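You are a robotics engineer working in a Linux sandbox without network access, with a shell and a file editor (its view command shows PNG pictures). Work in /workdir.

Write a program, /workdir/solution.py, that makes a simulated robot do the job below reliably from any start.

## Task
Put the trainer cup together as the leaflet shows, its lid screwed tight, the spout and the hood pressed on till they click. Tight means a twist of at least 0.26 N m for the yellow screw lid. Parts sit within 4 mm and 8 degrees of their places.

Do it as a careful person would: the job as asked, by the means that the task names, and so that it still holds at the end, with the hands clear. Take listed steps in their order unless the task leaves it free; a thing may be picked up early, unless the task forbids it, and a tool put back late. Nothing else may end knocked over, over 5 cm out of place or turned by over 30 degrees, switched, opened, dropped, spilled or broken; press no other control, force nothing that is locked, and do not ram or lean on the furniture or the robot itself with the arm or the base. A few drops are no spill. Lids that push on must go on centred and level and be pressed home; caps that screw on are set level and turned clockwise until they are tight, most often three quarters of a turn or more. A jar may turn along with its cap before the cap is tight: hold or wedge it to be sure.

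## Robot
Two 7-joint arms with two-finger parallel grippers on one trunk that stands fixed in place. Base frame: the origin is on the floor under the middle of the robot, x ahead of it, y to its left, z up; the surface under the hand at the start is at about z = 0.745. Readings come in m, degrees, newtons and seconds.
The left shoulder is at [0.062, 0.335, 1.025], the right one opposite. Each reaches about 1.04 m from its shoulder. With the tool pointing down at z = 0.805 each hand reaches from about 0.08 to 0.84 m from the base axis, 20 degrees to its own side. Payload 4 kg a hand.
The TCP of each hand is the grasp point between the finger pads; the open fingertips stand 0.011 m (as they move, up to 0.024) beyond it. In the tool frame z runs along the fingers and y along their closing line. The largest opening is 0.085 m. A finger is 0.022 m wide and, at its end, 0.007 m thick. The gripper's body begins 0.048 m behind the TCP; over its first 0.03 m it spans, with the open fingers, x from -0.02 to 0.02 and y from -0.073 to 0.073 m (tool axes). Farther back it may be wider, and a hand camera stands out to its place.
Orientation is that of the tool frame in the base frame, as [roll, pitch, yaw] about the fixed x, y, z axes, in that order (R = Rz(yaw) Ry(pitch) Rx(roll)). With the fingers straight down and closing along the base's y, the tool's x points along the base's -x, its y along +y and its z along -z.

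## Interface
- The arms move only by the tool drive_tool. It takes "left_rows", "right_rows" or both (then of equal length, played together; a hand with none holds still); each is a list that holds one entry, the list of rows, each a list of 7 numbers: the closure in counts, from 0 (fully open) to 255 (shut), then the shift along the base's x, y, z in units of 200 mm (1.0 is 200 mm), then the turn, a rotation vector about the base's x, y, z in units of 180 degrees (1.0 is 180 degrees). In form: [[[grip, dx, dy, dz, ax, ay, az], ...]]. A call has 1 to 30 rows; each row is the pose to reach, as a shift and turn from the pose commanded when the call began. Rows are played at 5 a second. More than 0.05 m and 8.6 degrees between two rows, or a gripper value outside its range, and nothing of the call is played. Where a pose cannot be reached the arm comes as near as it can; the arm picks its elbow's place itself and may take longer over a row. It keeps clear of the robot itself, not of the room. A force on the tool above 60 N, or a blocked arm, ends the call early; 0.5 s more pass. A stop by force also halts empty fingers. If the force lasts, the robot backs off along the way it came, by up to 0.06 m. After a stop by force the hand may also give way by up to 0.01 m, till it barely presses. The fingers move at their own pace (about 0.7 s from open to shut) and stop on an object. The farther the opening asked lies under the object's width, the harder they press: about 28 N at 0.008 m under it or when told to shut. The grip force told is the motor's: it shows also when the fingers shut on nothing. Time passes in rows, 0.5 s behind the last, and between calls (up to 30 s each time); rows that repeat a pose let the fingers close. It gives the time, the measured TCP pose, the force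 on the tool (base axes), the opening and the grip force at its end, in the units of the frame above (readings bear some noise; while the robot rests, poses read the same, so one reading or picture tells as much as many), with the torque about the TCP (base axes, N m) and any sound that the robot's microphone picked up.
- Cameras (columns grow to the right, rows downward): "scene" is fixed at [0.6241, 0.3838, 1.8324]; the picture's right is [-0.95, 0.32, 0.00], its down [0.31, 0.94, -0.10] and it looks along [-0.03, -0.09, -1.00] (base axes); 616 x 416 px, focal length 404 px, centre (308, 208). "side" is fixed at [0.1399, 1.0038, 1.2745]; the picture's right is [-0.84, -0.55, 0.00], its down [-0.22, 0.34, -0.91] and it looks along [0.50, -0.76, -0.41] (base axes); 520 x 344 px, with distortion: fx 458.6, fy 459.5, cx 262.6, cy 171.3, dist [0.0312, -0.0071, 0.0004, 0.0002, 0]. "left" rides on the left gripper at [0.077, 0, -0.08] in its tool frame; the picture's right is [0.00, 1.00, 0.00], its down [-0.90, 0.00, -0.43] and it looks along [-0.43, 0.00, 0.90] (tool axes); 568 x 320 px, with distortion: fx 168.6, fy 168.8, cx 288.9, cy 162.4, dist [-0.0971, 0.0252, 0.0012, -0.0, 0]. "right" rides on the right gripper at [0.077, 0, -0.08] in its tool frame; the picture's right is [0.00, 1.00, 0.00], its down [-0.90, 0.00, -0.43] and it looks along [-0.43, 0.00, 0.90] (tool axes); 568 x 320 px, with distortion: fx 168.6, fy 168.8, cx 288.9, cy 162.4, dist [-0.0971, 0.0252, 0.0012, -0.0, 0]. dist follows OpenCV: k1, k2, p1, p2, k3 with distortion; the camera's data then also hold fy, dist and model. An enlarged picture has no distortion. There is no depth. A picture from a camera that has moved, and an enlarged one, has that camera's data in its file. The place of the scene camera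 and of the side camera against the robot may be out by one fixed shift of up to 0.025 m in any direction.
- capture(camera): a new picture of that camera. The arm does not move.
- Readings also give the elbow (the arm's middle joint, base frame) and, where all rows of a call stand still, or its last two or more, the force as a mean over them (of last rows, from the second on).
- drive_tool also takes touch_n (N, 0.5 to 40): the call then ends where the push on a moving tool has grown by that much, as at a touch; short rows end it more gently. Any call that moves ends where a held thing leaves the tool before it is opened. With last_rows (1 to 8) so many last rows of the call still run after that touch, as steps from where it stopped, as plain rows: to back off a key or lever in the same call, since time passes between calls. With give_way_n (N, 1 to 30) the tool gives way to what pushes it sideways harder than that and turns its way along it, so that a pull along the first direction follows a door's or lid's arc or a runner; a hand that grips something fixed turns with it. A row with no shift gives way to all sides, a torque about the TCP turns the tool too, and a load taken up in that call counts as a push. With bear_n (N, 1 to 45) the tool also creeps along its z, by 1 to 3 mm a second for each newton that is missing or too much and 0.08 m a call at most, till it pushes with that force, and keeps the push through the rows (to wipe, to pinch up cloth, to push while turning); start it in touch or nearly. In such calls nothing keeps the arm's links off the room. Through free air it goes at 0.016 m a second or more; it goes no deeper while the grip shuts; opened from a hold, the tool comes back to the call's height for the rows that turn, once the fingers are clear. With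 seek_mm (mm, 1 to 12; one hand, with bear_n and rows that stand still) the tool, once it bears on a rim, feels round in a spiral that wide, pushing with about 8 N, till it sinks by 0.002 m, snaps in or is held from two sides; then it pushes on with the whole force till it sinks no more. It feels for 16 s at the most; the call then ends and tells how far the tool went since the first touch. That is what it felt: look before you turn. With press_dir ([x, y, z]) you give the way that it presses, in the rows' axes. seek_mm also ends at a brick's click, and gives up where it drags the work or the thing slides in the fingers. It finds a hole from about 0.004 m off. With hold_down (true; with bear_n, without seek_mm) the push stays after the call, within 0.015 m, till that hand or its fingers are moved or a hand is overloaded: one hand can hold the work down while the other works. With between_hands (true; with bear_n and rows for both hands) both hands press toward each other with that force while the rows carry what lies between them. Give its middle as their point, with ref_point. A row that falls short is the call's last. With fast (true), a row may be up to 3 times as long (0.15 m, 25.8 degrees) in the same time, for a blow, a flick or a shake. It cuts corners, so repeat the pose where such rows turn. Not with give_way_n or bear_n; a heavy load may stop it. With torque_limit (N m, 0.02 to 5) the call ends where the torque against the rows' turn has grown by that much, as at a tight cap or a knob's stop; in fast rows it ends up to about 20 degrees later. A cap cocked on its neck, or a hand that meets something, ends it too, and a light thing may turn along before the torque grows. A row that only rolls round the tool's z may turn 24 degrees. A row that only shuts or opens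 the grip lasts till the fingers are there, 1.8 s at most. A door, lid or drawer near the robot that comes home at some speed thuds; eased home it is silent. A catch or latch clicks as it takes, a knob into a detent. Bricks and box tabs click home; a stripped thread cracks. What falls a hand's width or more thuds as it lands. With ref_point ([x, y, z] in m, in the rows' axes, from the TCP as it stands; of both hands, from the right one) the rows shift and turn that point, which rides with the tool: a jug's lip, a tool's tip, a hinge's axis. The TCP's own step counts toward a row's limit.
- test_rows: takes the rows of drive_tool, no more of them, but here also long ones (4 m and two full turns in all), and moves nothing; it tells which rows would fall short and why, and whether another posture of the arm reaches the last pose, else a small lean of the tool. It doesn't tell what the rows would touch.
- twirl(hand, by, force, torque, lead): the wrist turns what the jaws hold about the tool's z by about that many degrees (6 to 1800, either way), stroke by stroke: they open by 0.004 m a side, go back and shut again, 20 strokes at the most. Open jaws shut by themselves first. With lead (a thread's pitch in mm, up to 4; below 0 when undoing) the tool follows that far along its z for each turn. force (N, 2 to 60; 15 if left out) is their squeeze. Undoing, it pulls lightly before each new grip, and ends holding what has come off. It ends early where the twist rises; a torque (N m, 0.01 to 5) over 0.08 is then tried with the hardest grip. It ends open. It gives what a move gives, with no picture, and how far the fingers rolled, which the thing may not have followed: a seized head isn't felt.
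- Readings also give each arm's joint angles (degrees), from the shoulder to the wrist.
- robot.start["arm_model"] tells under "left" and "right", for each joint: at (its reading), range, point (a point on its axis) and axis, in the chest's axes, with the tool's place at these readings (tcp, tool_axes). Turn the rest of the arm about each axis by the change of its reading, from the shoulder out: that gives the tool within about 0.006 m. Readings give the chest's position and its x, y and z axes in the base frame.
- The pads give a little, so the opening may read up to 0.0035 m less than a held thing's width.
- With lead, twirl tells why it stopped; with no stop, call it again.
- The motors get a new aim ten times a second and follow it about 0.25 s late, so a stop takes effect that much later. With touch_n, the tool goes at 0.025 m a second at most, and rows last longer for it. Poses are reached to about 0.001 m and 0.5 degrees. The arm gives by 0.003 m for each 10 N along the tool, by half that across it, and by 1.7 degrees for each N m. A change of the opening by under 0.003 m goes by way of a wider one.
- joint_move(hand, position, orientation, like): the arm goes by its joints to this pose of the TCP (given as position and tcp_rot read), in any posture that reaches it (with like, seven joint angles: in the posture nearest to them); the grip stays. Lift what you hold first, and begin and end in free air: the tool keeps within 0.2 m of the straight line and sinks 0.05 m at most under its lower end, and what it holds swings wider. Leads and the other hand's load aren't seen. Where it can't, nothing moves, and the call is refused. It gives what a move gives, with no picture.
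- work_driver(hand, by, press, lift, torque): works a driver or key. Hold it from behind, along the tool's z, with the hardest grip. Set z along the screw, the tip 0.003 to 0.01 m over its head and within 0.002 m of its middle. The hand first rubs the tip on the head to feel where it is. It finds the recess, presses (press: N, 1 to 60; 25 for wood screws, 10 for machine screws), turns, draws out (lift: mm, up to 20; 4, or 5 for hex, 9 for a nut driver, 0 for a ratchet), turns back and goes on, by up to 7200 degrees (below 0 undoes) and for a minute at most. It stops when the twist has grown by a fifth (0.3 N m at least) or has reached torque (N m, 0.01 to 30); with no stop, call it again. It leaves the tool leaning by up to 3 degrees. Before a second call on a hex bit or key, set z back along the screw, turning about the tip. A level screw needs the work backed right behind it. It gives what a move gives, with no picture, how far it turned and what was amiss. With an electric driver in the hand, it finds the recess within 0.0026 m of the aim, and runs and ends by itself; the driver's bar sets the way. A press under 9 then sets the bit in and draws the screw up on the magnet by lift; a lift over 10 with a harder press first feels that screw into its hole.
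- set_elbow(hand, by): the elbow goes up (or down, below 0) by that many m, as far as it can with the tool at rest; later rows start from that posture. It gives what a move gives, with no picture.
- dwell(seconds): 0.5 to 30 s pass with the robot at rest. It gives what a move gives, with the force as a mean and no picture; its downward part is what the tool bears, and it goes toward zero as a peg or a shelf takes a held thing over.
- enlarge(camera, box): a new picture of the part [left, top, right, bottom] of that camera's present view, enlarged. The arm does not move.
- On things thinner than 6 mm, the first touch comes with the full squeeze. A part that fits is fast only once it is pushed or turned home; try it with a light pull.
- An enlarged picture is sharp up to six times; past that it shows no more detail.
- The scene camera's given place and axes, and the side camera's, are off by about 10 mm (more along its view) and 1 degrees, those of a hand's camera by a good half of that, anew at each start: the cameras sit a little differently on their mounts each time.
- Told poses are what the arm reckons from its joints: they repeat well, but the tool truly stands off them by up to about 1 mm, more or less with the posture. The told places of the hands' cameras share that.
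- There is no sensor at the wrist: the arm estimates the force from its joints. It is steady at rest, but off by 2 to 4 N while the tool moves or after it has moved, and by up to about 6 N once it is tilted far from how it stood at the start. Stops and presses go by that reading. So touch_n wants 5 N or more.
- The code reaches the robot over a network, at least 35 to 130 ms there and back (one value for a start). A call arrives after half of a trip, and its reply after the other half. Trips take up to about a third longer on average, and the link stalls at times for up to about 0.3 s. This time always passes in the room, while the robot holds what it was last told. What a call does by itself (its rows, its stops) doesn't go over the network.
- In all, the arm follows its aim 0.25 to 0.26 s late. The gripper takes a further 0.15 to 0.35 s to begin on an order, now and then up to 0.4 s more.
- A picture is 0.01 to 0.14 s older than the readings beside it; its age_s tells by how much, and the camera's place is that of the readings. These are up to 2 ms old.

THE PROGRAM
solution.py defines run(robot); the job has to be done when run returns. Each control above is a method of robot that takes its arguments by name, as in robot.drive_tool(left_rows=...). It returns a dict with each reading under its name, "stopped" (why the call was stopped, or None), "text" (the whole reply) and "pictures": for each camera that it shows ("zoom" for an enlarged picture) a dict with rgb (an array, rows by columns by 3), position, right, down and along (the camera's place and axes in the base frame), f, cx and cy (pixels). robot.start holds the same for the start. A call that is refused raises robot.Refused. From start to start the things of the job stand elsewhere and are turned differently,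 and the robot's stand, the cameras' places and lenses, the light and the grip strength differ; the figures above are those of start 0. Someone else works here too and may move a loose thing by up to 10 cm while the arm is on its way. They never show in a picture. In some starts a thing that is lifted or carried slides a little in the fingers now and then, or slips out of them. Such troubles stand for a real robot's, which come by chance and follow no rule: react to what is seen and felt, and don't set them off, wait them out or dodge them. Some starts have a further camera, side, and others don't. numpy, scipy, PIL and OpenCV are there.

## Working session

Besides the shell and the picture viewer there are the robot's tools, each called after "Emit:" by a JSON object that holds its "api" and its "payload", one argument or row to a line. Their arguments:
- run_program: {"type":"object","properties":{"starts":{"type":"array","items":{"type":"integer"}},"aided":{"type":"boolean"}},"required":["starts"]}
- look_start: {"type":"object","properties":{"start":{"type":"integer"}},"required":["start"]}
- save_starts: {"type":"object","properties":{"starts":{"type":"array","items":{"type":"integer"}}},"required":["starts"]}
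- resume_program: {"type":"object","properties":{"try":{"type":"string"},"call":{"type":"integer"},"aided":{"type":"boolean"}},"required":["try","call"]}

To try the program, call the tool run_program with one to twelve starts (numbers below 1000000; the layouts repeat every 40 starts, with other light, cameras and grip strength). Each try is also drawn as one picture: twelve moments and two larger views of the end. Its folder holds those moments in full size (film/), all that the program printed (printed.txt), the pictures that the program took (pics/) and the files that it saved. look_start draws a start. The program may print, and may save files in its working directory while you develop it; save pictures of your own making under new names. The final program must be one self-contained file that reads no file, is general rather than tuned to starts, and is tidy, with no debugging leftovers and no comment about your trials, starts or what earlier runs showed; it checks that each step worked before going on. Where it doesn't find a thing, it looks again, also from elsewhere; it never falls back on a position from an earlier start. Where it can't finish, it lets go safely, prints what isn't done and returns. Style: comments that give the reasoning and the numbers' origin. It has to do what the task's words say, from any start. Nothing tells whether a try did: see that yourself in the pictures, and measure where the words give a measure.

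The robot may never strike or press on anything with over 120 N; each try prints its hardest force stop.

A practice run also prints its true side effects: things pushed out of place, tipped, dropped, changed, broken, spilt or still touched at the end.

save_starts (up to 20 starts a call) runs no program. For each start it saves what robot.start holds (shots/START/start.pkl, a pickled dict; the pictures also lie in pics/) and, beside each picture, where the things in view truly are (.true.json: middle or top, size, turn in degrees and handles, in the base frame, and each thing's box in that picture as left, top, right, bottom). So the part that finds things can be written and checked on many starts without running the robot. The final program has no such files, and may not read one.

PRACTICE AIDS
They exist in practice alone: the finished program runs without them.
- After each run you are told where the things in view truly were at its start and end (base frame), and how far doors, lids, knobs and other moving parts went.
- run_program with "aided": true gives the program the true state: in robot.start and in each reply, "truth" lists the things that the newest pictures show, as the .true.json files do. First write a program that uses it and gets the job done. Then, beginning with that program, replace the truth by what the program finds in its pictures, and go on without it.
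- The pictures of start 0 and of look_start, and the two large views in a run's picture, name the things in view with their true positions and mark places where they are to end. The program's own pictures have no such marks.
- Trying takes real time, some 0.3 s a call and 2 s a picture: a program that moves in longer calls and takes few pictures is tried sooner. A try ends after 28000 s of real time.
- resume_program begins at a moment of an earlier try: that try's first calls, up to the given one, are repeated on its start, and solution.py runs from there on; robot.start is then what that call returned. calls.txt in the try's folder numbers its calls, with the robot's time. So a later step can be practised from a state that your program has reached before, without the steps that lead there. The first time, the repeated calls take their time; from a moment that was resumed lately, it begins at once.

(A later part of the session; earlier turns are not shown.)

```bash
cd /workdir && cat dev/trace.py && cat dev/t_find.py dev/t_shape.py dev/t_col.py dev/t_straw.py dev/t_edge.py && ls runs | tail -30 && ls runs/021_start43 && df -h /workdir | tail -1
```

```text
# ================================================================ DEV TRACE (not in the final file)
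import pickle as _pk, time as _tm, traceback as _tb, os as _os
_N={'cup':'blue trainer cup','handle ring':'orange handle ring','fruit basket':'green fruit basket','straw':'white inner straw','seal ring':'pink seal ring','screw lid':'yellow screw lid','spout':'teal spout','hood':'purple hood'}
_T={}; _S={'clock':0,'n':0,'depth':0,'fits':0}; _LOG=open('trace.txt','w'); _FITS=[]
np.set_printoptions(precision=1,suppress=True,linewidth=220)
def _log(*a): print('%6.1f #%-3d'%(_S['clock'],_S['n']),' '*_S['depth'],*a,file=_LOG,flush=True)
def _nm(x):
    if isinstance(x,Part): return x.name
    if isinstance(x,np.ndarray): return str((x[:3,3]*1000).round())+' b%.0f'%bearing_of(x)+' t%.0f'%(180-lean(x)) if x.shape==(4,4) else str(x*1000)
    return repr(x)[:40]
class _Robot:
    def __init__(s,r): s._r=r; s.start=r.start; s.Refused=r.Refused
    def __getattr__(s,k):
        def f(**kw):
            try: r=getattr(s._r,k)(**kw)
            except s._r.Refused as e: _log('REFUSED',k,e); raise
            _S['n']+=1; _S['clock']=r.get('clock',_S['clock'])
            for t in r.get('truth') or []: _T[t['name']]=dict(t,n=_S['n'])
            notes=[l[:150] for l in r['text'].split('\n') if not l.startswith(('clock','left_','right_','chest','left joints allow','right joints allow','taken','stopped'))]
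            if k!='enlarge' and k!='dwell':
                h='left' if 'left_rows' in kw or kw.get('hand')=='left' else 'right'
                _log('.',k[:5],h[0],len(kw.get(h+'_rows',[[]])[0]),{a:b for a,b in kw.items() if a in('touch_n','bear_n','torque_limit')} or '',np.array(r[h+'_position'])*1000,'o%.1f g%.0f'%(r[h+'_opening']*1000,r[h+'_gripper_force']),'F',np.array(r[h+'_ft_force']),'q',np.array(r[h+'_joint angles']).round().astype(int),(r['stopped'] or '')[:90],notes or '')
            return r
        return f
def _err(p):
    t=_T.get(_N[p.name])
    if t is None or t['n']<_S['n']-5: return ''
    return 'err%s tilt %.1f/%s'%((p.middle()-t['centre'])*1000,lean(p.place()),t['tilt'])+(' yaw %.1f/%s'%(heading(p.place()[:3,0]),t['yaw']) if p in (RING,CUP) else '')
def _overlay(view,parts):
    im=np.clip(view.rgb,0,255).astype('u1').copy()
    for part in parts:
        p,uv,n=view.outline(part); o,seen=view.edges(part,uv,n,4)
        for q,a,s in zip(uv,o,seen):
            cv2.circle(im,tuple(map(int,q*8)),8,(0,255,0) if s and abs(a)<1.2 else (255,255,0) if s and abs(a)<2.5 else (255,0,0),-1,cv2.LINE_AA,3)
    return im
_fit=fit
def fit(sightings,unknown,reaches=(8,4,2,1)):
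    if _S.get('quiet'): return _fit(sightings,unknown,reaches)
    shares=_fit(sightings,unknown,reaches); _S['fits']+=1
    views=list(dict.fromkeys(v for v,_ in sightings))
    _log('FIT',_S['fits'],' '.join('%s%.2f'%(p.name.split()[-1][:2],s) for (v,p),s in zip(sightings,shares)))
    for b in unknown:
        if isinstance(b,Camera): _log('     cam',b.pose[:3,3]*1000,turn_vector(b.pose[:3,:3])*10)
        else: _log('     ',b.name,b.position()*1000,'lean %.1f'%lean(b.place()),_err(b),('held %s %s'%(carry(b.pose,b.pivot)*1000,np.degrees(b.pose[:2,2])) if isinstance(b.carrier,Arm) else ''))
    _os.makedirs('fits',exist_ok=True)
    cv2.imwrite('fits/%03d.jpg'%_S['fits'],np.hstack([cv2.copyMakeBorder(i,0,330-i.shape[0],0,0,0) for i in [_overlay(v,[p for w,p in sightings if w is v]) for v in views]])[...,::-1])
    return shares
_locate=locate
def locate(part,views,*a,**k):
    _S['quiet']=True
    try: r=_locate(part,views,*a,**k)
    finally: _S['quiet']=False
    _log('locate',part.name,r,part.position()*1000,'lean %.0f'%lean(part.place()),_err(part)); return r
_View=View.__init__
def _vi(s,picture,camera,fingers):
    _View(s,picture,camera,fingers)
    _FITS.append(dict(n=_S['n'],zoom=picture,mount=camera.pose,cast=camera.cast,fingers=fingers,truth=dict(_T),parts={p.name:p.place() for p in PARTS}))
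View.__init__=_vi
def _wrap(name):
    f=getattr(Job,name)
    def g(s,*a,**k):
        _log('>',name,*[_nm(x) for x in a if not isinstance(x,(list,View))]); _S['depth']+=1
        try:
            r=f(s,*a,**k)
        except Exception as e:
            _S['depth']-=1; _log('! ',name,repr(e)[:200]); raise
        _S['depth']-=1
        if r is not None and not isinstance(r,(list,View)): _log('<',name,_nm(r))
        return r
    setattr(Job,name,g)
for _k in ('explore','search','pick','plan_grip','close_on','stand','choose_site','bear_angle','offer','press','sits','join','screw','twist','park_right','recover','set_up_cup','find_cup'):
    if hasattr(Job,_k): _wrap(_k)
_run=run
def run(robot):
    t0=_tm.time()
    try: _run(_Robot(robot))
    except Exception: _log(_tb.format_exc()); print(_tb.format_exc()[-600:])
    _pk.dump(_FITS,open('views.pkl','wb')); print('real %.0f cpu %.0f'%(_tm.time()-t0,_tm.process_time()))
import sys,glob,pickle,time; sys.path.insert(0,'/workdir/dev')
import numpy as np
from tools import sheet
import types
def load(*files):
    S=types.ModuleType('S'); exec(''.join(open('/workdir/dev/'+f).read() for f in files),S.__dict__); return S
N={'cup':'blue trainer cup','handle ring':'orange handle ring','fruit basket':'green fruit basket','straw':'white inner straw','seal ring':'pink seal ring','screw lid':'yellow screw lid','spout':'teal spout','hood':'purple hood'}
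np.set_printoptions(precision=2,suppress=True,linewidth=200)
if __name__=='__main__':
  for f in sorted(glob.glob('/workdir/runs/008_start*/log.pkl')):
    S=load('p1_vision.py','p2_find.py'); L=pickle.load(open(f,'rb')); t0=time.time()
    cam=S.Camera(); views=[S.View(e['zoom'],cam,[]) for e in L if e['tag'].startswith('survey')]; cam.balance(views)
    tr=L[0]['truth']
    ok=[p for p in S.PARTS if p is not S.STRAW and S.locate(p,views)]
    for p in ok: p.pose[2,3]=S.TABLE+.002
    sights=[s for p in ok for s in S.in_sight(views,p)]
    sh=S.fit(sights,{cam:S.spread(5,.5),**{p:S.table_spread(p) for p in ok}})
    t1=time.time(); S.locate(S.STRAW,views)
    out=[]
    for p in S.PARTS:
        t=tr.get(N[p.name])
        if t is None: out.append('?'); continue
        out.append('%s'%((p.middle()-t['centre'])*1000).round().astype(int) if p.known else 'MISSING '+p.name)
    print(f[-15:-8],'%.1f %.1f'%(t1-t0,time.time()-t1),cam.pose[:3,3]*1000,S.turn_vector(cam.pose[:3,:3]),' '.join(out).replace('  ',' '),'minshare %.2f'%min(sh))
import sys; sys.path.insert(0,'/workdir/dev')
from t_find import *
import cv2
def views_of(run):
    return pickle.load(open('/workdir/runs/%s/views.pkl'%run,'rb'))
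def mk(S,f,cams):
    z=f['zoom']; key='r' if z['position'][2]<.96 and z['along'][1]>.6 else 'l'
    if key not in cams: cams[key]=S.Camera()
    c=cams[key]; c.pose=f['mount']; c.cast=f['cast']
    return S.View(z,c,f['fingers'])
def rect(S,v,c,half,z0,z1,scale=6):
    """picture rectified to the plane y=c[1]"""
    x,z=np.meshgrid(np.arange(-half,half,1/scale)*1e-3,np.arange(z1,z0,-1/scale)*1e-3)
    P=np.dstack([x+c[0],np.full_like(x,c[1]),z+c[2]])
    im=np.clip(S.sample(v.rgb,v.project(P)),0,255).astype('u1')
    for h in range(int(np.ceil(z0/2))*2,int(z1),2):
        r=int((z1-h)*scale); cv2.line(im,(0,r),(18 if h%10==0 else 8,r),(255,0,0),1)
        if h%10==0: cv2.putText(im,str(h),(20,r+4),0,.4,(255,0,0))
    return im
if __name__=='__main__':
    S=load('p1_vision.py','p2_find.py'); F=views_of('019_start41'); cams={}; ims=[]
    for f in F:
        if f['n'] in (100,103,108,111,127):
            v=mk(S,f,cams); t=f['truth']['white inner straw']; c=np.array(t['centre'])-(0,0,.0645)
            ims.append(rect(S,v,c,20,-20,70,7))
    cv2.imwrite('/tmp/a.png',np.hstack(ims)[...,::-1])
import sys; sys.path.insert(0,'/workdir/dev')
from t_edge import *
H={}
runs=sys.argv[1:]
for run in runs:
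    S=load('p1_vision.py','p2_find.py'); F=views_of(run); cams={}
    last={('r' if isright(f) else 'l'):f for f in F}
    for f in F:
        f['cast']=last['r' if isright(f) else 'l']['cast']
        if f['n']<30: f['mount']=last['l']['mount']
        v=mk(S,f,cams); f['parts']={k:(T if S.lean(T)<12 else np.eye(4)) for k,T in f['parts'].items()}
        if f['n']<15: continue
        setup(S,f); ps=[p for p in S.PARTS if p.known and f['truth'][N[p.name]]['n']>=f['n']-1]
        sil={p:v.silhouette(p,p.place()) for p in S.PARTS if p.known and v.local(p.middle())[2]>.05}
        fing=np.zeros(v.size[::-1],'u1')
        for b in f['fingers']:
            if v.local(b)[:,2].min()>.01: cv2.fillConvexPoly(fing,cv2.convexHull(np.int32(np.clip(v.project(b),-2e4,2e4))),1)
        fing=S.grown(fing,10); c=v.chroma(); bright=v.rgb.max(-1)
        for p in ps:
            if p not in sil or p is S.STRAW or v.pixel(p)>.0008: continue
            k=int(.0015/v.pixel(p))+1
            m=~S.grown(~sil[p],k)&~fing
            for q in sil:
                if q is not p: m&=~S.grown(sil[q],k)
            if m.sum()>200 and v.mask(p)[m].mean()>.4: H.setdefault(p.name,[]).append(np.c_[c[m],bright[m]][::3])
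        m=~S.grown(np.any(list(sil.values()),0),25)&~fing if sil else None
        if m is not None:
            vv,uu=np.mgrid[:v.size[1],:v.size[0]]; pl=v.told; ray=np.dstack([(uu-v.centre[0])/v.f,(vv-v.centre[1])/v.f,np.ones_like(uu)])@pl[:3,:3].T
            P=pl[:3,3]+ray*((S.TABLE-pl[2,3])/np.minimum(ray[...,2:],-1e-3))
            m&=(P[...,0]>.36)&(P[...,0]<.68)&(abs(P[...,1]-.3)<.45)
            H.setdefault('bg',[]).append(np.c_[c[m],bright[m]][::11])
tiles=[]
for name in ['bg']+[p.name for p in S.PARTS if p is not S.STRAW]:
    if name not in H: continue
    d=np.vstack(H[name]); d=d[d[:,2]>20]; K=80
    h=np.histogram2d(d[:,1],d[:,0],[np.arange(-1.5,3,1/K),np.arange(-2.4,2.4,1/K)])[0]
    im=cv2.applyColorMap(np.uint8(np.clip(np.log1p(h)/np.log1p(h.max())*255,0,255)),cv2.COLORMAP_INFERNO)
    for p in S.PARTS:
        if p.colour is not None:
            cs,_=cv2.findContours(p.colour,0,2); q=cs[0][:,0]/100-4
            cv2.polylines(im,[np.int32((q+(2.4,1.5))*K)],True,(0,255,0) if p.name==name else (120,120,120),1)
    for a in np.arange(-2,2.1,.5): cv2.putText(im,'%g'%a,(int((a+2.4)*K)-6,355),0,.35,(255,255,255))
    for a in np.arange(-1,2.6,.5): cv2.putText(im,'%g'%a,(0,int((a+1.5)*K)+4),0,.35,(255,255,255))
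    cv2.putText(im,name,(30,15),0,.5,(255,255,255)); tiles.append(im)
    print(name,len(d),np.percentile(d[:,2],[1,5,50]))
while len(tiles)%4: tiles.append(tiles[0]*0)
cv2.imwrite('/tmp/a.png',np.vstack([np.hstack(tiles[i:i+4]) for i in range(0,len(tiles),4)]))
import sys; sys.path.insert(0,'/workdir/dev')
from t_shape import *
ims=[]
def overlay(S,view,parts):
    im=np.clip(view.rgb,0,255).astype('u1').copy()
    for part in parts:
        p,uv,n=view.outline(part); o,seen=view.edges(part,uv,n,4)
        for q,a,s in zip(uv,o,seen):
            cv2.circle(im,tuple(map(int,q*8)),6,(0,255,0) if s and abs(a)<1.2 else (255,255,0) if s and abs(a)<2.5 else (255,0,0),-1,cv2.LINE_AA,3)
    return im
if __name__=='__main__':
  rng=np.random.default_rng(0)
  for f in sorted(glob.glob('/workdir/runs/008_start*/log.pkl')):
    S=load('p1_vision.py','p2_find.py'); L=pickle.load(open(f,'rb'))
    cam=S.Camera(); views=[S.View(e['zoom'],cam,[]) for e in L if e['tag'].startswith('survey')]; cam.balance(views)
    ok=[p for p in S.PARTS if p is not S.STRAW and S.locate(p,views)]
    for p in ok: p.pose[2,3]=S.TABLE+.002
    S.fit([s for p in ok for s in S.in_sight(views,p)],{cam:S.spread(5,.5),**{p:S.table_spread(p) for p in ok}})
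    S.locate(S.STRAW,views); p=S.STRAW; t=L[0]['truth'][N['straw']]; out=[(p.middle()-t['centre'])*1000]; P0=p.pose
    for e in L:
        if 'straw' in e['tag'] and 'zoom' in e:
            v=S.View(e['zoom'],cam,[])
            for k in range(3):
                p.pose=S.moved(P0,np.r_[rng.normal(0,.002,2),0]); sh=S.fit([(v,p)],{p:S.table_spread(p)})
                out.append(np.r_[(p.middle()-t['centre'])[:2]*1000,sh[0]*10])
            uv=v.project(p.middle()).astype(int); im=cv2.copyMakeBorder(overlay(S,v,[p]),200,200,200,200,0)
            ims.append(im[uv[1]+50:uv[1]+350,uv[0]+100:uv[0]+300])
    print(f[-15:-8],*out)
  n=len(ims)//2; cv2.imwrite('/tmp/a.png',np.vstack([np.hstack(ims[:n][:7]),np.hstack(ims[n:2*n][:7])])[...,::-1])
"""errors of the two-camera fit against the truth, over recorded runs"""
import sys; sys.path.insert(0,'/workdir/dev')
from t_straw import *
def setup(S,f,base=None):
    for p in S.PARTS:
        T=f['parts'][p.name].copy(); t=f['truth'].get(N[p.name]); p.carrier=None; p.known=t is not None
        if t is not None:
            p.pose=T; p.pose=S.moved(T,np.array(t['centre'])-p.middle())
def pairs(F): return [(a,b) for a,b in zip(F,F[1:]) if isright(a) and not isright(b) and b['n']==a['n']+1]
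def isright(f): z=f['zoom']; return z['position'][2]<.96 and z['along'][1]>.6
def evaluate(runs,change=None,show=None):
    rng=np.random.default_rng(0); E={}; ims=[]
    for run in runs:
        S=load('p1_vision.py','p2_find.py')
        if change: change(S)
        F=views_of(run); cams={}
        for a,b in pairs(F):
            va,vb=mk(S,a,cams),mk(S,b,cams); setup(S,b); c=S.CUP.position()
            on=[p for p in S.PARTS if p.known and S.distance(p.position(),c)<.02]
            part=max(on,key=S.PARTS.index); true={p:p.middle() for p in on}
            for p in on:
                if p not in(S.CUP,part): p.put(p.place(),S.CUP)
            S.CUP.pose=S.moved(S.CUP.pose,np.r_[rng.normal(0,.001,2),0]); part.pose=S.moved(part.pose,rng.normal(0,.001,3))
            stack=[p for p in on if p is not part and p is not S.STRAW]
            sh=S.fit([(v,p) for p in [part]+stack for v in (va,vb)],{part:S.spread((3,3,3),(2,2,3 if part is S.RING else 0)),S.CUP:S.spread((3,3,0)),**{k:S.spread(.4,.15) for k in cams.values()}})
            E.setdefault(part.name,[]).append(np.r_[(part.middle()-true[part])*1000,(S.CUP.middle()-true[S.CUP])[:2]*1000,sh[:4]])
            if show and (run,b['n']) in show: ims.append(np.hstack([overlay(S,v,[part]+stack) for v in(va,vb)]))
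    for k,e in E.items():
        e=np.array(e); rel=e[:,:2]-e[:,3:5]
        print('%-13s n%-3d mean'%(k,len(e)),e[:,:5].mean(0),'sd',e[:,:5].std(0),'relmax',abs(rel).max(0),'shares',e[:,5:].mean(0),e[:,5:7].max(1).min().round(2))
    if ims: cv2.imwrite('/tmp/a.png',np.vstack(ims)[...,::-1])
if __name__=='__main__':
    runs=['019_start41','020_start41','020_start42','020_start43']
    for sheen in (0,3,6,10):
        print('sheen',sheen); evaluate(runs,lambda S:setattr(S,'SHEEN',sheen*1e-3),[('020_start42',43),('020_start41',88),('020_start43',99)] if sheen==6 else None)
008_start61
008_start67
009_start1
010_start1
011_start1
012_start1
013_start1
014_start1
015_start0
015_start2
015_start3
015_start4
015_start5
015_start6
015_start7
015_start8
016_start1
017_start1
018_start1
019_start41
020_start41
020_start42
020_start43
020_start44
021_start41
021_start42
021_start43
021_start44
021_start45
021_start46
calls.txt
film
film.png
fits
pics
printed.txt
solution.py
trace.txt
views.pkl
/dev/vda        252G  2.5G   79G   4% /
```

View /workdir/start0/pics/000_scene.png

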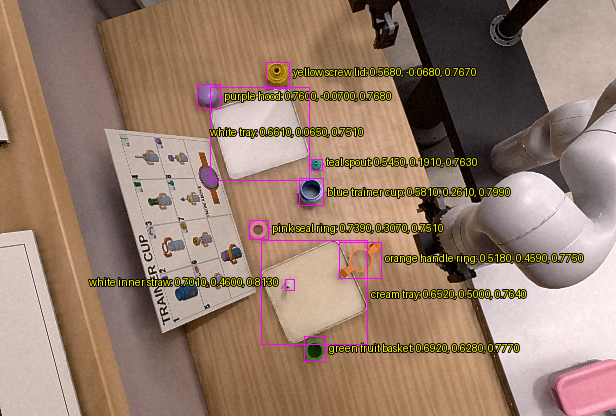

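```bash
cd /workdir && for s in 41 42 43 44 45 46; do echo "== $s"; cat runs/021_start$s/printed.txt | head -8; done; grep -n "" runs/021_start43/trace.txt | cut -c1-230 | sed -n 1,140p
```

```text
== 41
Not done: the right hand was stopped in row 8 (right hand): the arm was blocked (hand on the other arm); the commanded pose is now the measured one
real 237 cpu 12
== 42
Not done: the seal ring does not go on
real 328 cpu 15
== 43
lid: 547 degrees, 0.33 N m
The trainer cup is together.
real 753 cpu 18
== 44
lid: 41 degrees, 0.07 N m
lid: 542 degrees, -0.12 N m
lid: 544 degrees, 0.27 N m
lid: 551 degrees, -0.14 N m
lid: 552 degrees, -0.05 N m
lid: 554 degrees, -0.23 N m
lid: 555 degrees, -0.19 N m
lid: 556 degrees, -0.00 N m
== 45
Not done: the left hand was stopped in row 8 (left hand): the arm was blocked; the commanded pose is now the measured one
real 242 cpu 15
== 46
Not done: the seal ring is not in the fingers as it should be
real 303 cpu 14
1:   0.0 #0    > explore
2:   5.8 #1     . joint r 0  [ 319.9 -349.9 1000.3] o85.2 g0 F [ 0.5 -1.6  1.5] q [ -4  -3   1 119   0  65  35]  
3:  13.7 #2     . joint l 0  [ 480.4  400.  1040.6] o85.2 g0 F [-0.1  0.2 -0.9] q [-9 17  1 87  0 76  0]  
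4:  16.0 #3     . drive l 9  [ 582.7  518.  1043.5] o85.2 g0 F [ 0.1 -0.6 -0.8] q [-15  28   8  70  -3  74  -8]  
5:  18.7 #6     . drive l 10  [ 574.4  320.1 1043.2] o85.2 g0 F [ 1.7 -0.3 -0.6] q [ 0 23 -2 79  1 70 -2]  
6:  21.4 #9     . drive l 10  [ 582.8  133.  1043.3] o85.2 g0 F [ 0.   0.  -0.5] q [ 14  30 -11  69   4  74   6]  
7:  24.7 #12    . drive l 13  [ 460.2  125.1 1043. ] o85.2 g0 F [ 1.1  0.5 -0.6] q [  2  20 -28  86   2  73  61]  
8:  24.7 #14    locate cup True [509.3 220.8 754.3] lean 0 err[-2.7  0.6  9.3] tilt 0.2/0 yaw 0.0/-103.0
9:  24.7 #14    locate handle ring True [462.3 341.2 757.5] lean 1 err[-0.7 -1.5 12.5] tilt 0.6/0 yaw 134.5/134.0
10:  24.7 #14    locate fruit basket True [552.2 498.6 761.2] lean 0 err[-1.7 -0.4 12.7] tilt 0.0/0
11:  24.7 #14    locate seal ring True [ 649.3 -113.3  754.8] lean 11 err[ 0.5 -1.5  9.6] tilt 10.9/0
12:  24.7 #14    locate screw lid True [ 545.8 -127.6  752.2] lean 0 err[-0.2 -1.6  7.2] tilt 0.0/0
13:  24.7 #14    locate spout True [413.8  86.8 755.9] lean 0 err[-1.2 -1.2 10.9] tilt 0.0/0
14:  24.7 #14    locate hood True [627.5  78.1 758.9] lean 0 err[1.5 0.  9.9] tilt 0.1/0
15:  24.7 #14    FIT 1 cu0.00 cu0.70 cu0.70 cu0.97 cu0.90 cu1.00 cu0.95 ri0.81 ri0.64 ri0.80 ri0.84 ri0.89 ba0.72 ba0.94 ba0.88 ba0.95 ba0.95 ba0.75 ri0.87 ri0.85 ri0.87 ri0.73 ri0.73 ri0.64 li0.00 li0.69 li0.84 li0.84 li0.84 sp0.
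16:  24.7 #14         cam [-3.5  0.8  9. ] [7.4 1.9 4.8]
17:  24.7 #14          cup [512.2 221.9 745. ] lean 0.2 err[0.2 1.7 0. ] tilt 0.2/0 yaw 0.0/-103.0 
18:  24.7 #14          handle ring [463.7 344.5 746.7] lean 1.2 err[0.1 1.6 1.7] tilt 1.2/0 yaw 134.4/134.0 
19:  24.7 #14          fruit basket [554.5 500.2 751.9] lean 0.0 err[0.5 1.2 3.4] tilt 0.0/0 
20:  24.7 #14          seal ring [ 649.5 -114.6  747.3] lean 9.8 err[ 0.3 -2.6  2.2] tilt 9.8/0 
21:  24.7 #14          screw lid [ 545.6 -127.3  744.7] lean 0.0 err[-0.4 -1.3 -0.3] tilt 0.0/0 
22:  24.7 #14          spout [414.6  88.1 744.9] lean 0.0 err[-0.4  0.1 -0.1] tilt 0.0/0 
23:  24.7 #14          hood [626.9  77.9 749.5] lean 0.2 err[ 0.8 -0.1  0.5] tilt 0.2/0 
24:  24.7 #14    locate straw True [604.1 402.1 749. ] lean 0 err[0.8 1.  0.5] tilt 0.2/0
25:  24.7 #14   > set_up_cup
26:  24.7 #14    > pick cup
27:  24.7 #14     > plan_grip cup
28:  24.7 #14     < plan_grip [512. 222. 858.] b-14 t0
29:  35.4 #15     . drive l 14  [511.7 221.3 947. ] o62.4 g0 F [ 1.8  0.8 -1. ] q [ 9 27 -6 91  3 63 -2]  
30:  35.4 #16     locate cup True [511.8 220.9 743.5] lean 0 err[-0.2  0.9 -1.5] tilt 0.1/0 yaw 0.0/-103.0
31:  35.4 #16     locate handle ring True [464.5 345.  747.5] lean 2 err[0.7 1.9 2.5] tilt 1.6/0 yaw 133.2/134.0
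32:  35.4 #16     locate spout True [415.1  87.4 745.8] lean 0 err[ 0.1 -0.6  0.8] tilt 0.0/0
33:  35.4 #16     locate hood True [627.6  76.2 748.9] lean 0 err[ 1.6 -1.8 -0.1] tilt 0.0/0
34:  35.4 #17     FIT 2 cu0.88
35:  35.4 #17           cup [512.8 220.7 747.9] lean 0.3 err[0.8 0.5 2.9] tilt 0.3/0 yaw 0.0/-103.0 
36:  35.4 #17     > plan_grip cup
37:  35.4 #17     < plan_grip [513. 220. 861.] b-14 t0
38:  36.9 #18     . drive l 3  [514.2 218.9 885.7] o62.4 g0 F [1.  1.  0.5] q [10 31 -6 96  4 53 -2]  
39:  39.1 #19     . drive l 8 {'touch_n': 6} [514.  219.2 861.1] o62.4 g0 F [ 0.6 -0.1 -0.2] q [10 33 -6 98  4 49 -3]  
40:  39.1 #19     > close_on cup
41:  39.1 #20      FIT 3 cu0.96
42:  39.1 #20            cup [512.2 220.6 748.4] lean 0.3 err[0.2 0.3 3.4] tilt 0.3/0 yaw 0.0/-103.0 
43:  40.7 #21      . drive l 2  [514.  219.2 861.4] o48.4 g40 F [0.6 0.1 0.1] q [10 33 -6 98  4 49 -3]  
44:  41.7 #22      . drive l 2  [514.2 219.3 881.7] o48.4 g40 F [ 0.2  1.5 -3.5] q [10 32 -6 96  4 52 -2]  
45:  41.7 #22     < close_on True
46:  41.7 #22    > choose_site
47:  41.7 #22    < choose_site [284. 210. 745.]
48:  41.7 #22    > stand cup [284. 210. 745.]
49:  44.3 #23     . drive l 10  [286.7 208.8 888.6] o48.4 g39 F [ 2.1  0.2 -0.6] q [ 22   8  -7 133   1  39 -29]  
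50:  44.3 #24     FIT 4 cu0.78
51:  44.3 #24           cup [285.9 208.7 775.6] lean 0.6 err[ 0.4 -0.3  3.6] tilt 0.6/0 yaw 14.2/-89.0 held [-0.6  1.3 17.8] [-0.2  0. ]
52:  45.1 #25     . drive l 1  [285.3 210.1 872.8] o48.4 g40 F [ 1.2 -0.2  0. ] q [ 22  10  -7 135   2  35 -30]  
53:  46.8 #26     . drive l 7 {'touch_n': 6} [286.3 210.  861.2] o48.4 g40 F [1.3 0.2 1.1] q [ 22  12  -6 136   2  32 -30] stopped in row 5 (left hand): the force on the tool changed by as much as was asked; the c 
54:  48.1 #27     . drive l 2  [285.3 209.8 861.5] o62.4 g0 F [ 1.1 -0.5  0.1] q [ 22  12  -6 136   2  32 -30]  
55:  52.3 #28    . drive l 18  [284.7 208.1 898.2] o62.4 g0 F [ 1.2  0.1 -2. ] q [ 11   7 -20 132   4  42  67]  
56:  56.9 #30    . drive l 20  [285.1 208.4 898.3] o62.4 g0 F [ 0.  -0.3 -0.5] q [ 26   6  -2 132   0  42 -76]  
57:  59.1 #31    . drive l 8  [285.2 208.5 898.3] o62.4 g0 F [ 0.1  0.  -1.7] q [  29    6    1  132    0   42 -107]  
58:  59.1 #32    FIT 5 ri0.82 ri0.63 ri0.80 ri0.84 ri0.87 ba0.72 ba0.94 ba0.92 ba0.95 ba0.79 ba0.70 ri0.93 ri0.81 ri0.86 ri0.76 ri0.73 ri0.57 li0.00 li0.62 li0.74 li0.86 li0.89 sp0.00 sp0.20 sp0.33 sp1.00 sp1.00 sp0.80 sp1.00 ho1.
59:  59.1 #32         cam [-4.5  0.6 12.2] [7.8 2.9 4.4]
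60:  59.1 #32          handle ring [463.6 344.7 743.9] lean 1.3 err[-0.1  1.8 -1.1] tilt 1.3/0 yaw 134.5/134.0 
61:  59.1 #32          fruit basket [554.  500.3 748.9] lean 0.1 err[-0.1  1.3  0.4] tilt 0.1/0 
62:  59.1 #32          seal ring [ 649.2 -113.1  745.7] lean 9.9 err[ 0.  -1.1  0.6] tilt 9.9/0 
63:  59.1 #32          screw lid [ 545.9 -125.9  743.6] lean 0.1 err[-0.1  0.1 -1.4] tilt 0.1/0 
64:  59.1 #32          spout [414.9  88.5 742.8] lean 0.1 err[-0.   0.5 -2.2] tilt 0.1/0 
65:  59.1 #32          hood [626.8  78.6 747.2] lean 0.4 err[ 0.6  0.6 -1.8] tilt 0.4/0 
66:  59.1 #32          cup [283.  210.8 745.1] lean 0.0 err[0.  0.8 0.1] tilt 0.0/0 yaw 0.0/-89.0 
67:  66.9 #33    . joint r 0  [ 359.9   30.3 1000.4] o85.2 g0 F [-1.3 -0.2 -2.9] q [-36  76 -81 132  47  -7  37]  
68:  70.3 #34    . drive r 12  [282.3 106.3 826.2] o68.4 g0 F [-1.8 -2.9  0.6] q [ -9  91 -48 134  48 -45  60]  
69:  70.3 #36    FIT 6 cu0.93
70:  70.3 #36         cam [-8.9  0.7 -0.8] [-3.  -2.3 -1.2]
71:  70.3 #36    > bear_angle
72:  70.3 #37     FIT 7 cu0.93
73:  70.3 #37           cup [283.1 210.8 745.1] lean 0.0 err[0.1 0.8 0.1] tilt 0.0/0 yaw 0.0/-89.0 
74:  70.3 #37    < bear_angle np.float64(-1.9665809768637532)
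75:  70.3 #37   > join handle ring
76:  70.3 #37    > pick handle ring
77:  70.3 #37     > plan_grip handle ring
78:  70.3 #37     < plan_grip [462. 345. 809.] b-19 t1
79:  75.0 #38     . drive l 17  [461.  345.4 899.5] o74.4 g0 F [ 0.2 -0.2 -1.6] q [ -9  22  -8 108   4  48  17]  
80:  75.0 #39     locate handle ring True [463.  344.  745.4] lean 1 err[-0.5  1.2  0.4] tilt 1.2/0 yaw 134.6/134.0
81:  75.0 #39     locate fruit basket True [553.6 499.8 749.5] lean 0 err[-0.4  0.9  1. ] tilt 0.1/0
82:  75.0 #40     FIT 8 ri0.88
83:  75.0 #40           handle ring [463.4 344.6 746.2] lean 1.1 err[-0.1  1.5  1.2] tilt 1.1/0 yaw 134.6/134.0 
84:  75.0 #40     > plan_grip handle ring
85:  75.0 #40     < plan_grip [462. 344. 812.] b-19 t1
86:  76.4 #41     . drive l 3  [463.5 342.7 829.5] o74.4 g0 F [0.6 1.1 0.3] q [ -7  30  -7 113   6  36  15]  
87:  78.2 #42     . drive l 6 {'touch_n': 6} [463.5 342.7 812. ] o74.4 g0 F [ 0.9 -0.4 -0.5] q [ -7  32  -7 114   6  33  15]  
88:  78.2 #42     > close_on handle ring
89:  78.2 #43      FIT 9 ri0.87
90:  78.2 #43            handle ring [462.4 344.7 746.3] lean 0.5 err[-0.8  1.5  1.3] tilt 0.5/0 yaw 134.8/134.0 
91:  79.6 #44      . drive l 2  [463.6 342.7 812.5] o59.6 g41 F [ 0.8 -0.1 -0.2] q [ -7  32  -7 114   6  33  15]  
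92:  80.6 #45      . drive l 2  [463.1 342.8 832.4] o59.6 g40 F [ 0.2 -1.3 -2.3] q [ -7  30  -7 113   6  37  15]  
93:  80.6 #45     < close_on True
94:  80.6 #45    > offer handle ring [0. 0. 0.]
95:  84.1 #46     . drive l 14  [285.8 210.6 879.8] o59.6 g40 F [ 0.9  0.4 -0.2] q [ 20   9  -8 134   3  36 -58]  
96:  84.1 #48     FIT 10 ri0.52 ri0.86 cu0.86 cu0.58
97:  84.1 #48           handle ring [284.4 210.7 813.7] lean 0.3 err[-0.7  0.8  1.7] tilt 0.3/1 yaw 179.5/179.0 held [-0.8  0.3 15.8] [ 0.8 -0.2]
98:  84.1 #48           cup [282.9 210.5 745.1] lean 0.0 err[-0.1  0.5  0.1] tilt 0.0/0 yaw 0.0/-89.0 
99:  84.1 #48          cam [-4.7  0.6 12.3] [8.2 3.3 4.9]
100:  84.1 #48          cam [-9.   0.5 -0.8] [-2.  -2.6 -1.3]
101:  85.5 #49     . drive l 3  [284.7 209.5 879.8] o59.6 g40 F [ 1.8  1.1 -1. ] q [ 21   9  -9 134   3  36 -58]  
102:  87.8 #50     . drive l 8 {'touch_n': 6} [285.2 209.8 848.6] o59.6 g40 F [ 1.1  0.3 -1.1] q [ 22  14  -8 137   5  28 -60] stopped in row 8 (left hand): the force on the tool changed by as much as was asked; the c 
103:  87.8 #50    < offer np.True_
104:  89.2 #51    . drive l 2  [285.2 209.7 848.6] o73.6 g0 F [ 1.1 -0.1 -1.4] q [ 22  14  -8 137   5  28 -60]  
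105:  89.2 #51    > sits handle ring 0.0363
106:  91.0 #52     . drive l 6  [281.9 210.3 897.9] o73.6 g0 F [-0.1 -1.4  1. ] q [ 20   6  -9 132   1  41 -56]  
107:  91.0 #54     FIT 11 ri0.54 ri0.82 cu0.84 cu0.50
108:  91.0 #54           handle ring [283.4 210.  781.3] lean 0.0 err[-0.6  1.   0.3] tilt 0.0/0 yaw 179.4/180.0 
109:  91.0 #54           cup [283.1 211.1 745.1] lean 0.0 err[0.1 1.1 0.1] tilt 0.0/0 yaw 0.0/-89.0 
110:  91.0 #54          cam [-4.4  0.8 11.8] [6.  3.1 4.6]
111:  91.0 #54          cam [-8.9  0.8 -0.6] [-2.6 -2.4 -1.6]
112:  91.0 #54    < sits np.True_
113:  91.0 #54   > join fruit basket
114:  91.0 #54    > pick fruit basket
115:  91.0 #54     > plan_grip fruit basket
116:  91.0 #54     < plan_grip [554. 500. 825.] b19 t0
117:  94.7 #55     . drive l 14  [553.3 500.5 914. ] o61.6 g0 F [ 0.7  0.6 -2.2] q [-17  35   4  82  -3  63   2]  
118:  94.7 #56     locate fruit basket True [553.7 499.9 749.7] lean 0 err[-0.3  0.9  1.2] tilt 0.0/0
119:  94.7 #57     FIT 12 ba0.98
120:  94.7 #57           fruit basket [553.8 500.1 749.4] lean 0.4 err[-0.3  1.   0.9] tilt 0.4/0 
121:  94.7 #57     > plan_grip fruit basket
122:  94.7 #57     < plan_grip [553. 500. 825.] b19 t0
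123:  96.0 #58     . drive l 3  [554.9 499.2 842.9] o61.6 g0 F [ 1.2 -1.2 -0.6] q [-17  40   4  88  -3  52   3]  
124:  97.8 #59     . drive l 6 {'touch_n': 6} [554.6 499.2 826.3] o61.6 g0 F [ 0.5 -0.9 -1.2] q [-17  42   3  89  -3  49   4]  
125:  97.8 #59     > close_on fruit basket
126:  97.8 #60      FIT 13 ba0.97
127:  97.8 #60            fruit basket [553.6 499.5 749.5] lean 0.4 err[-0.7  0.5  1. ] tilt 0.4/0 
128:  99.9 #61      . drive l 2  [554.7 499.  826.7] o47.6 g43 F [-0.1  0.7  0.9] q [-17  42   4  89  -3  49   3]  
129: 100.9 #62      . drive l 2  [554.1 499.5 846.3] o47.6 g43 F [ 0.2 -0.4 -2.1] q [-17  40   4  88  -3  52   3]  
130: 100.9 #62     < close_on True
131: 100.9 #62    > offer fruit basket [0. 0. 0.]
132: 104.8 #63     . drive l 17  [285.6 209.7 939.2] o47.6 g43 F [ 0.1 -0.1 -0.4] q [ 17   2 -11 127   0  51 -28]  
133: 104.8 #65     FIT 14 ba0.75 ba0.98 cu0.76 cu0.20 ri0.65 ri0.74
134: 104.8 #65           fruit basket [283.7 210.7 862. ] lean 0.1 err[-0.3  0.6  0.5] tilt 0.1/1 held [-0.7  0.4 18.7] [0.1 0. ]
135: 104.8 #65           cup [282.9 211.1 745.1] lean 0.0 err[-0.1  1.1  0.1] tilt 0.0/0 yaw 0.0/-89.0 
136: 104.8 #65          cam [-4.8  0.6 12.2] [7.9 3.4 3.1]
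137: 104.8 #65          cam [-8.9  0.7 -0.7] [-2.6 -2.9 -0.8]
138: 106.4 #66     . drive l 3  [285.6 210.7 938. ] o47.6 g43 F [-0.3  0.  -0.8] q [ 17   2 -11 127   0  51 -28]  
139: 109.9 #67     . drive l 14 {'touch_n': 6} [285.7 209.9 876.7] o47.6 g43 F [2.1 0.8 1.2] q [ 18  10 -11 134   3  36 -31] stopped in row 14 (left hand): the force on the tool changed by as much as was asked; the  
140: 109.9 #67    < offer np.True_
```

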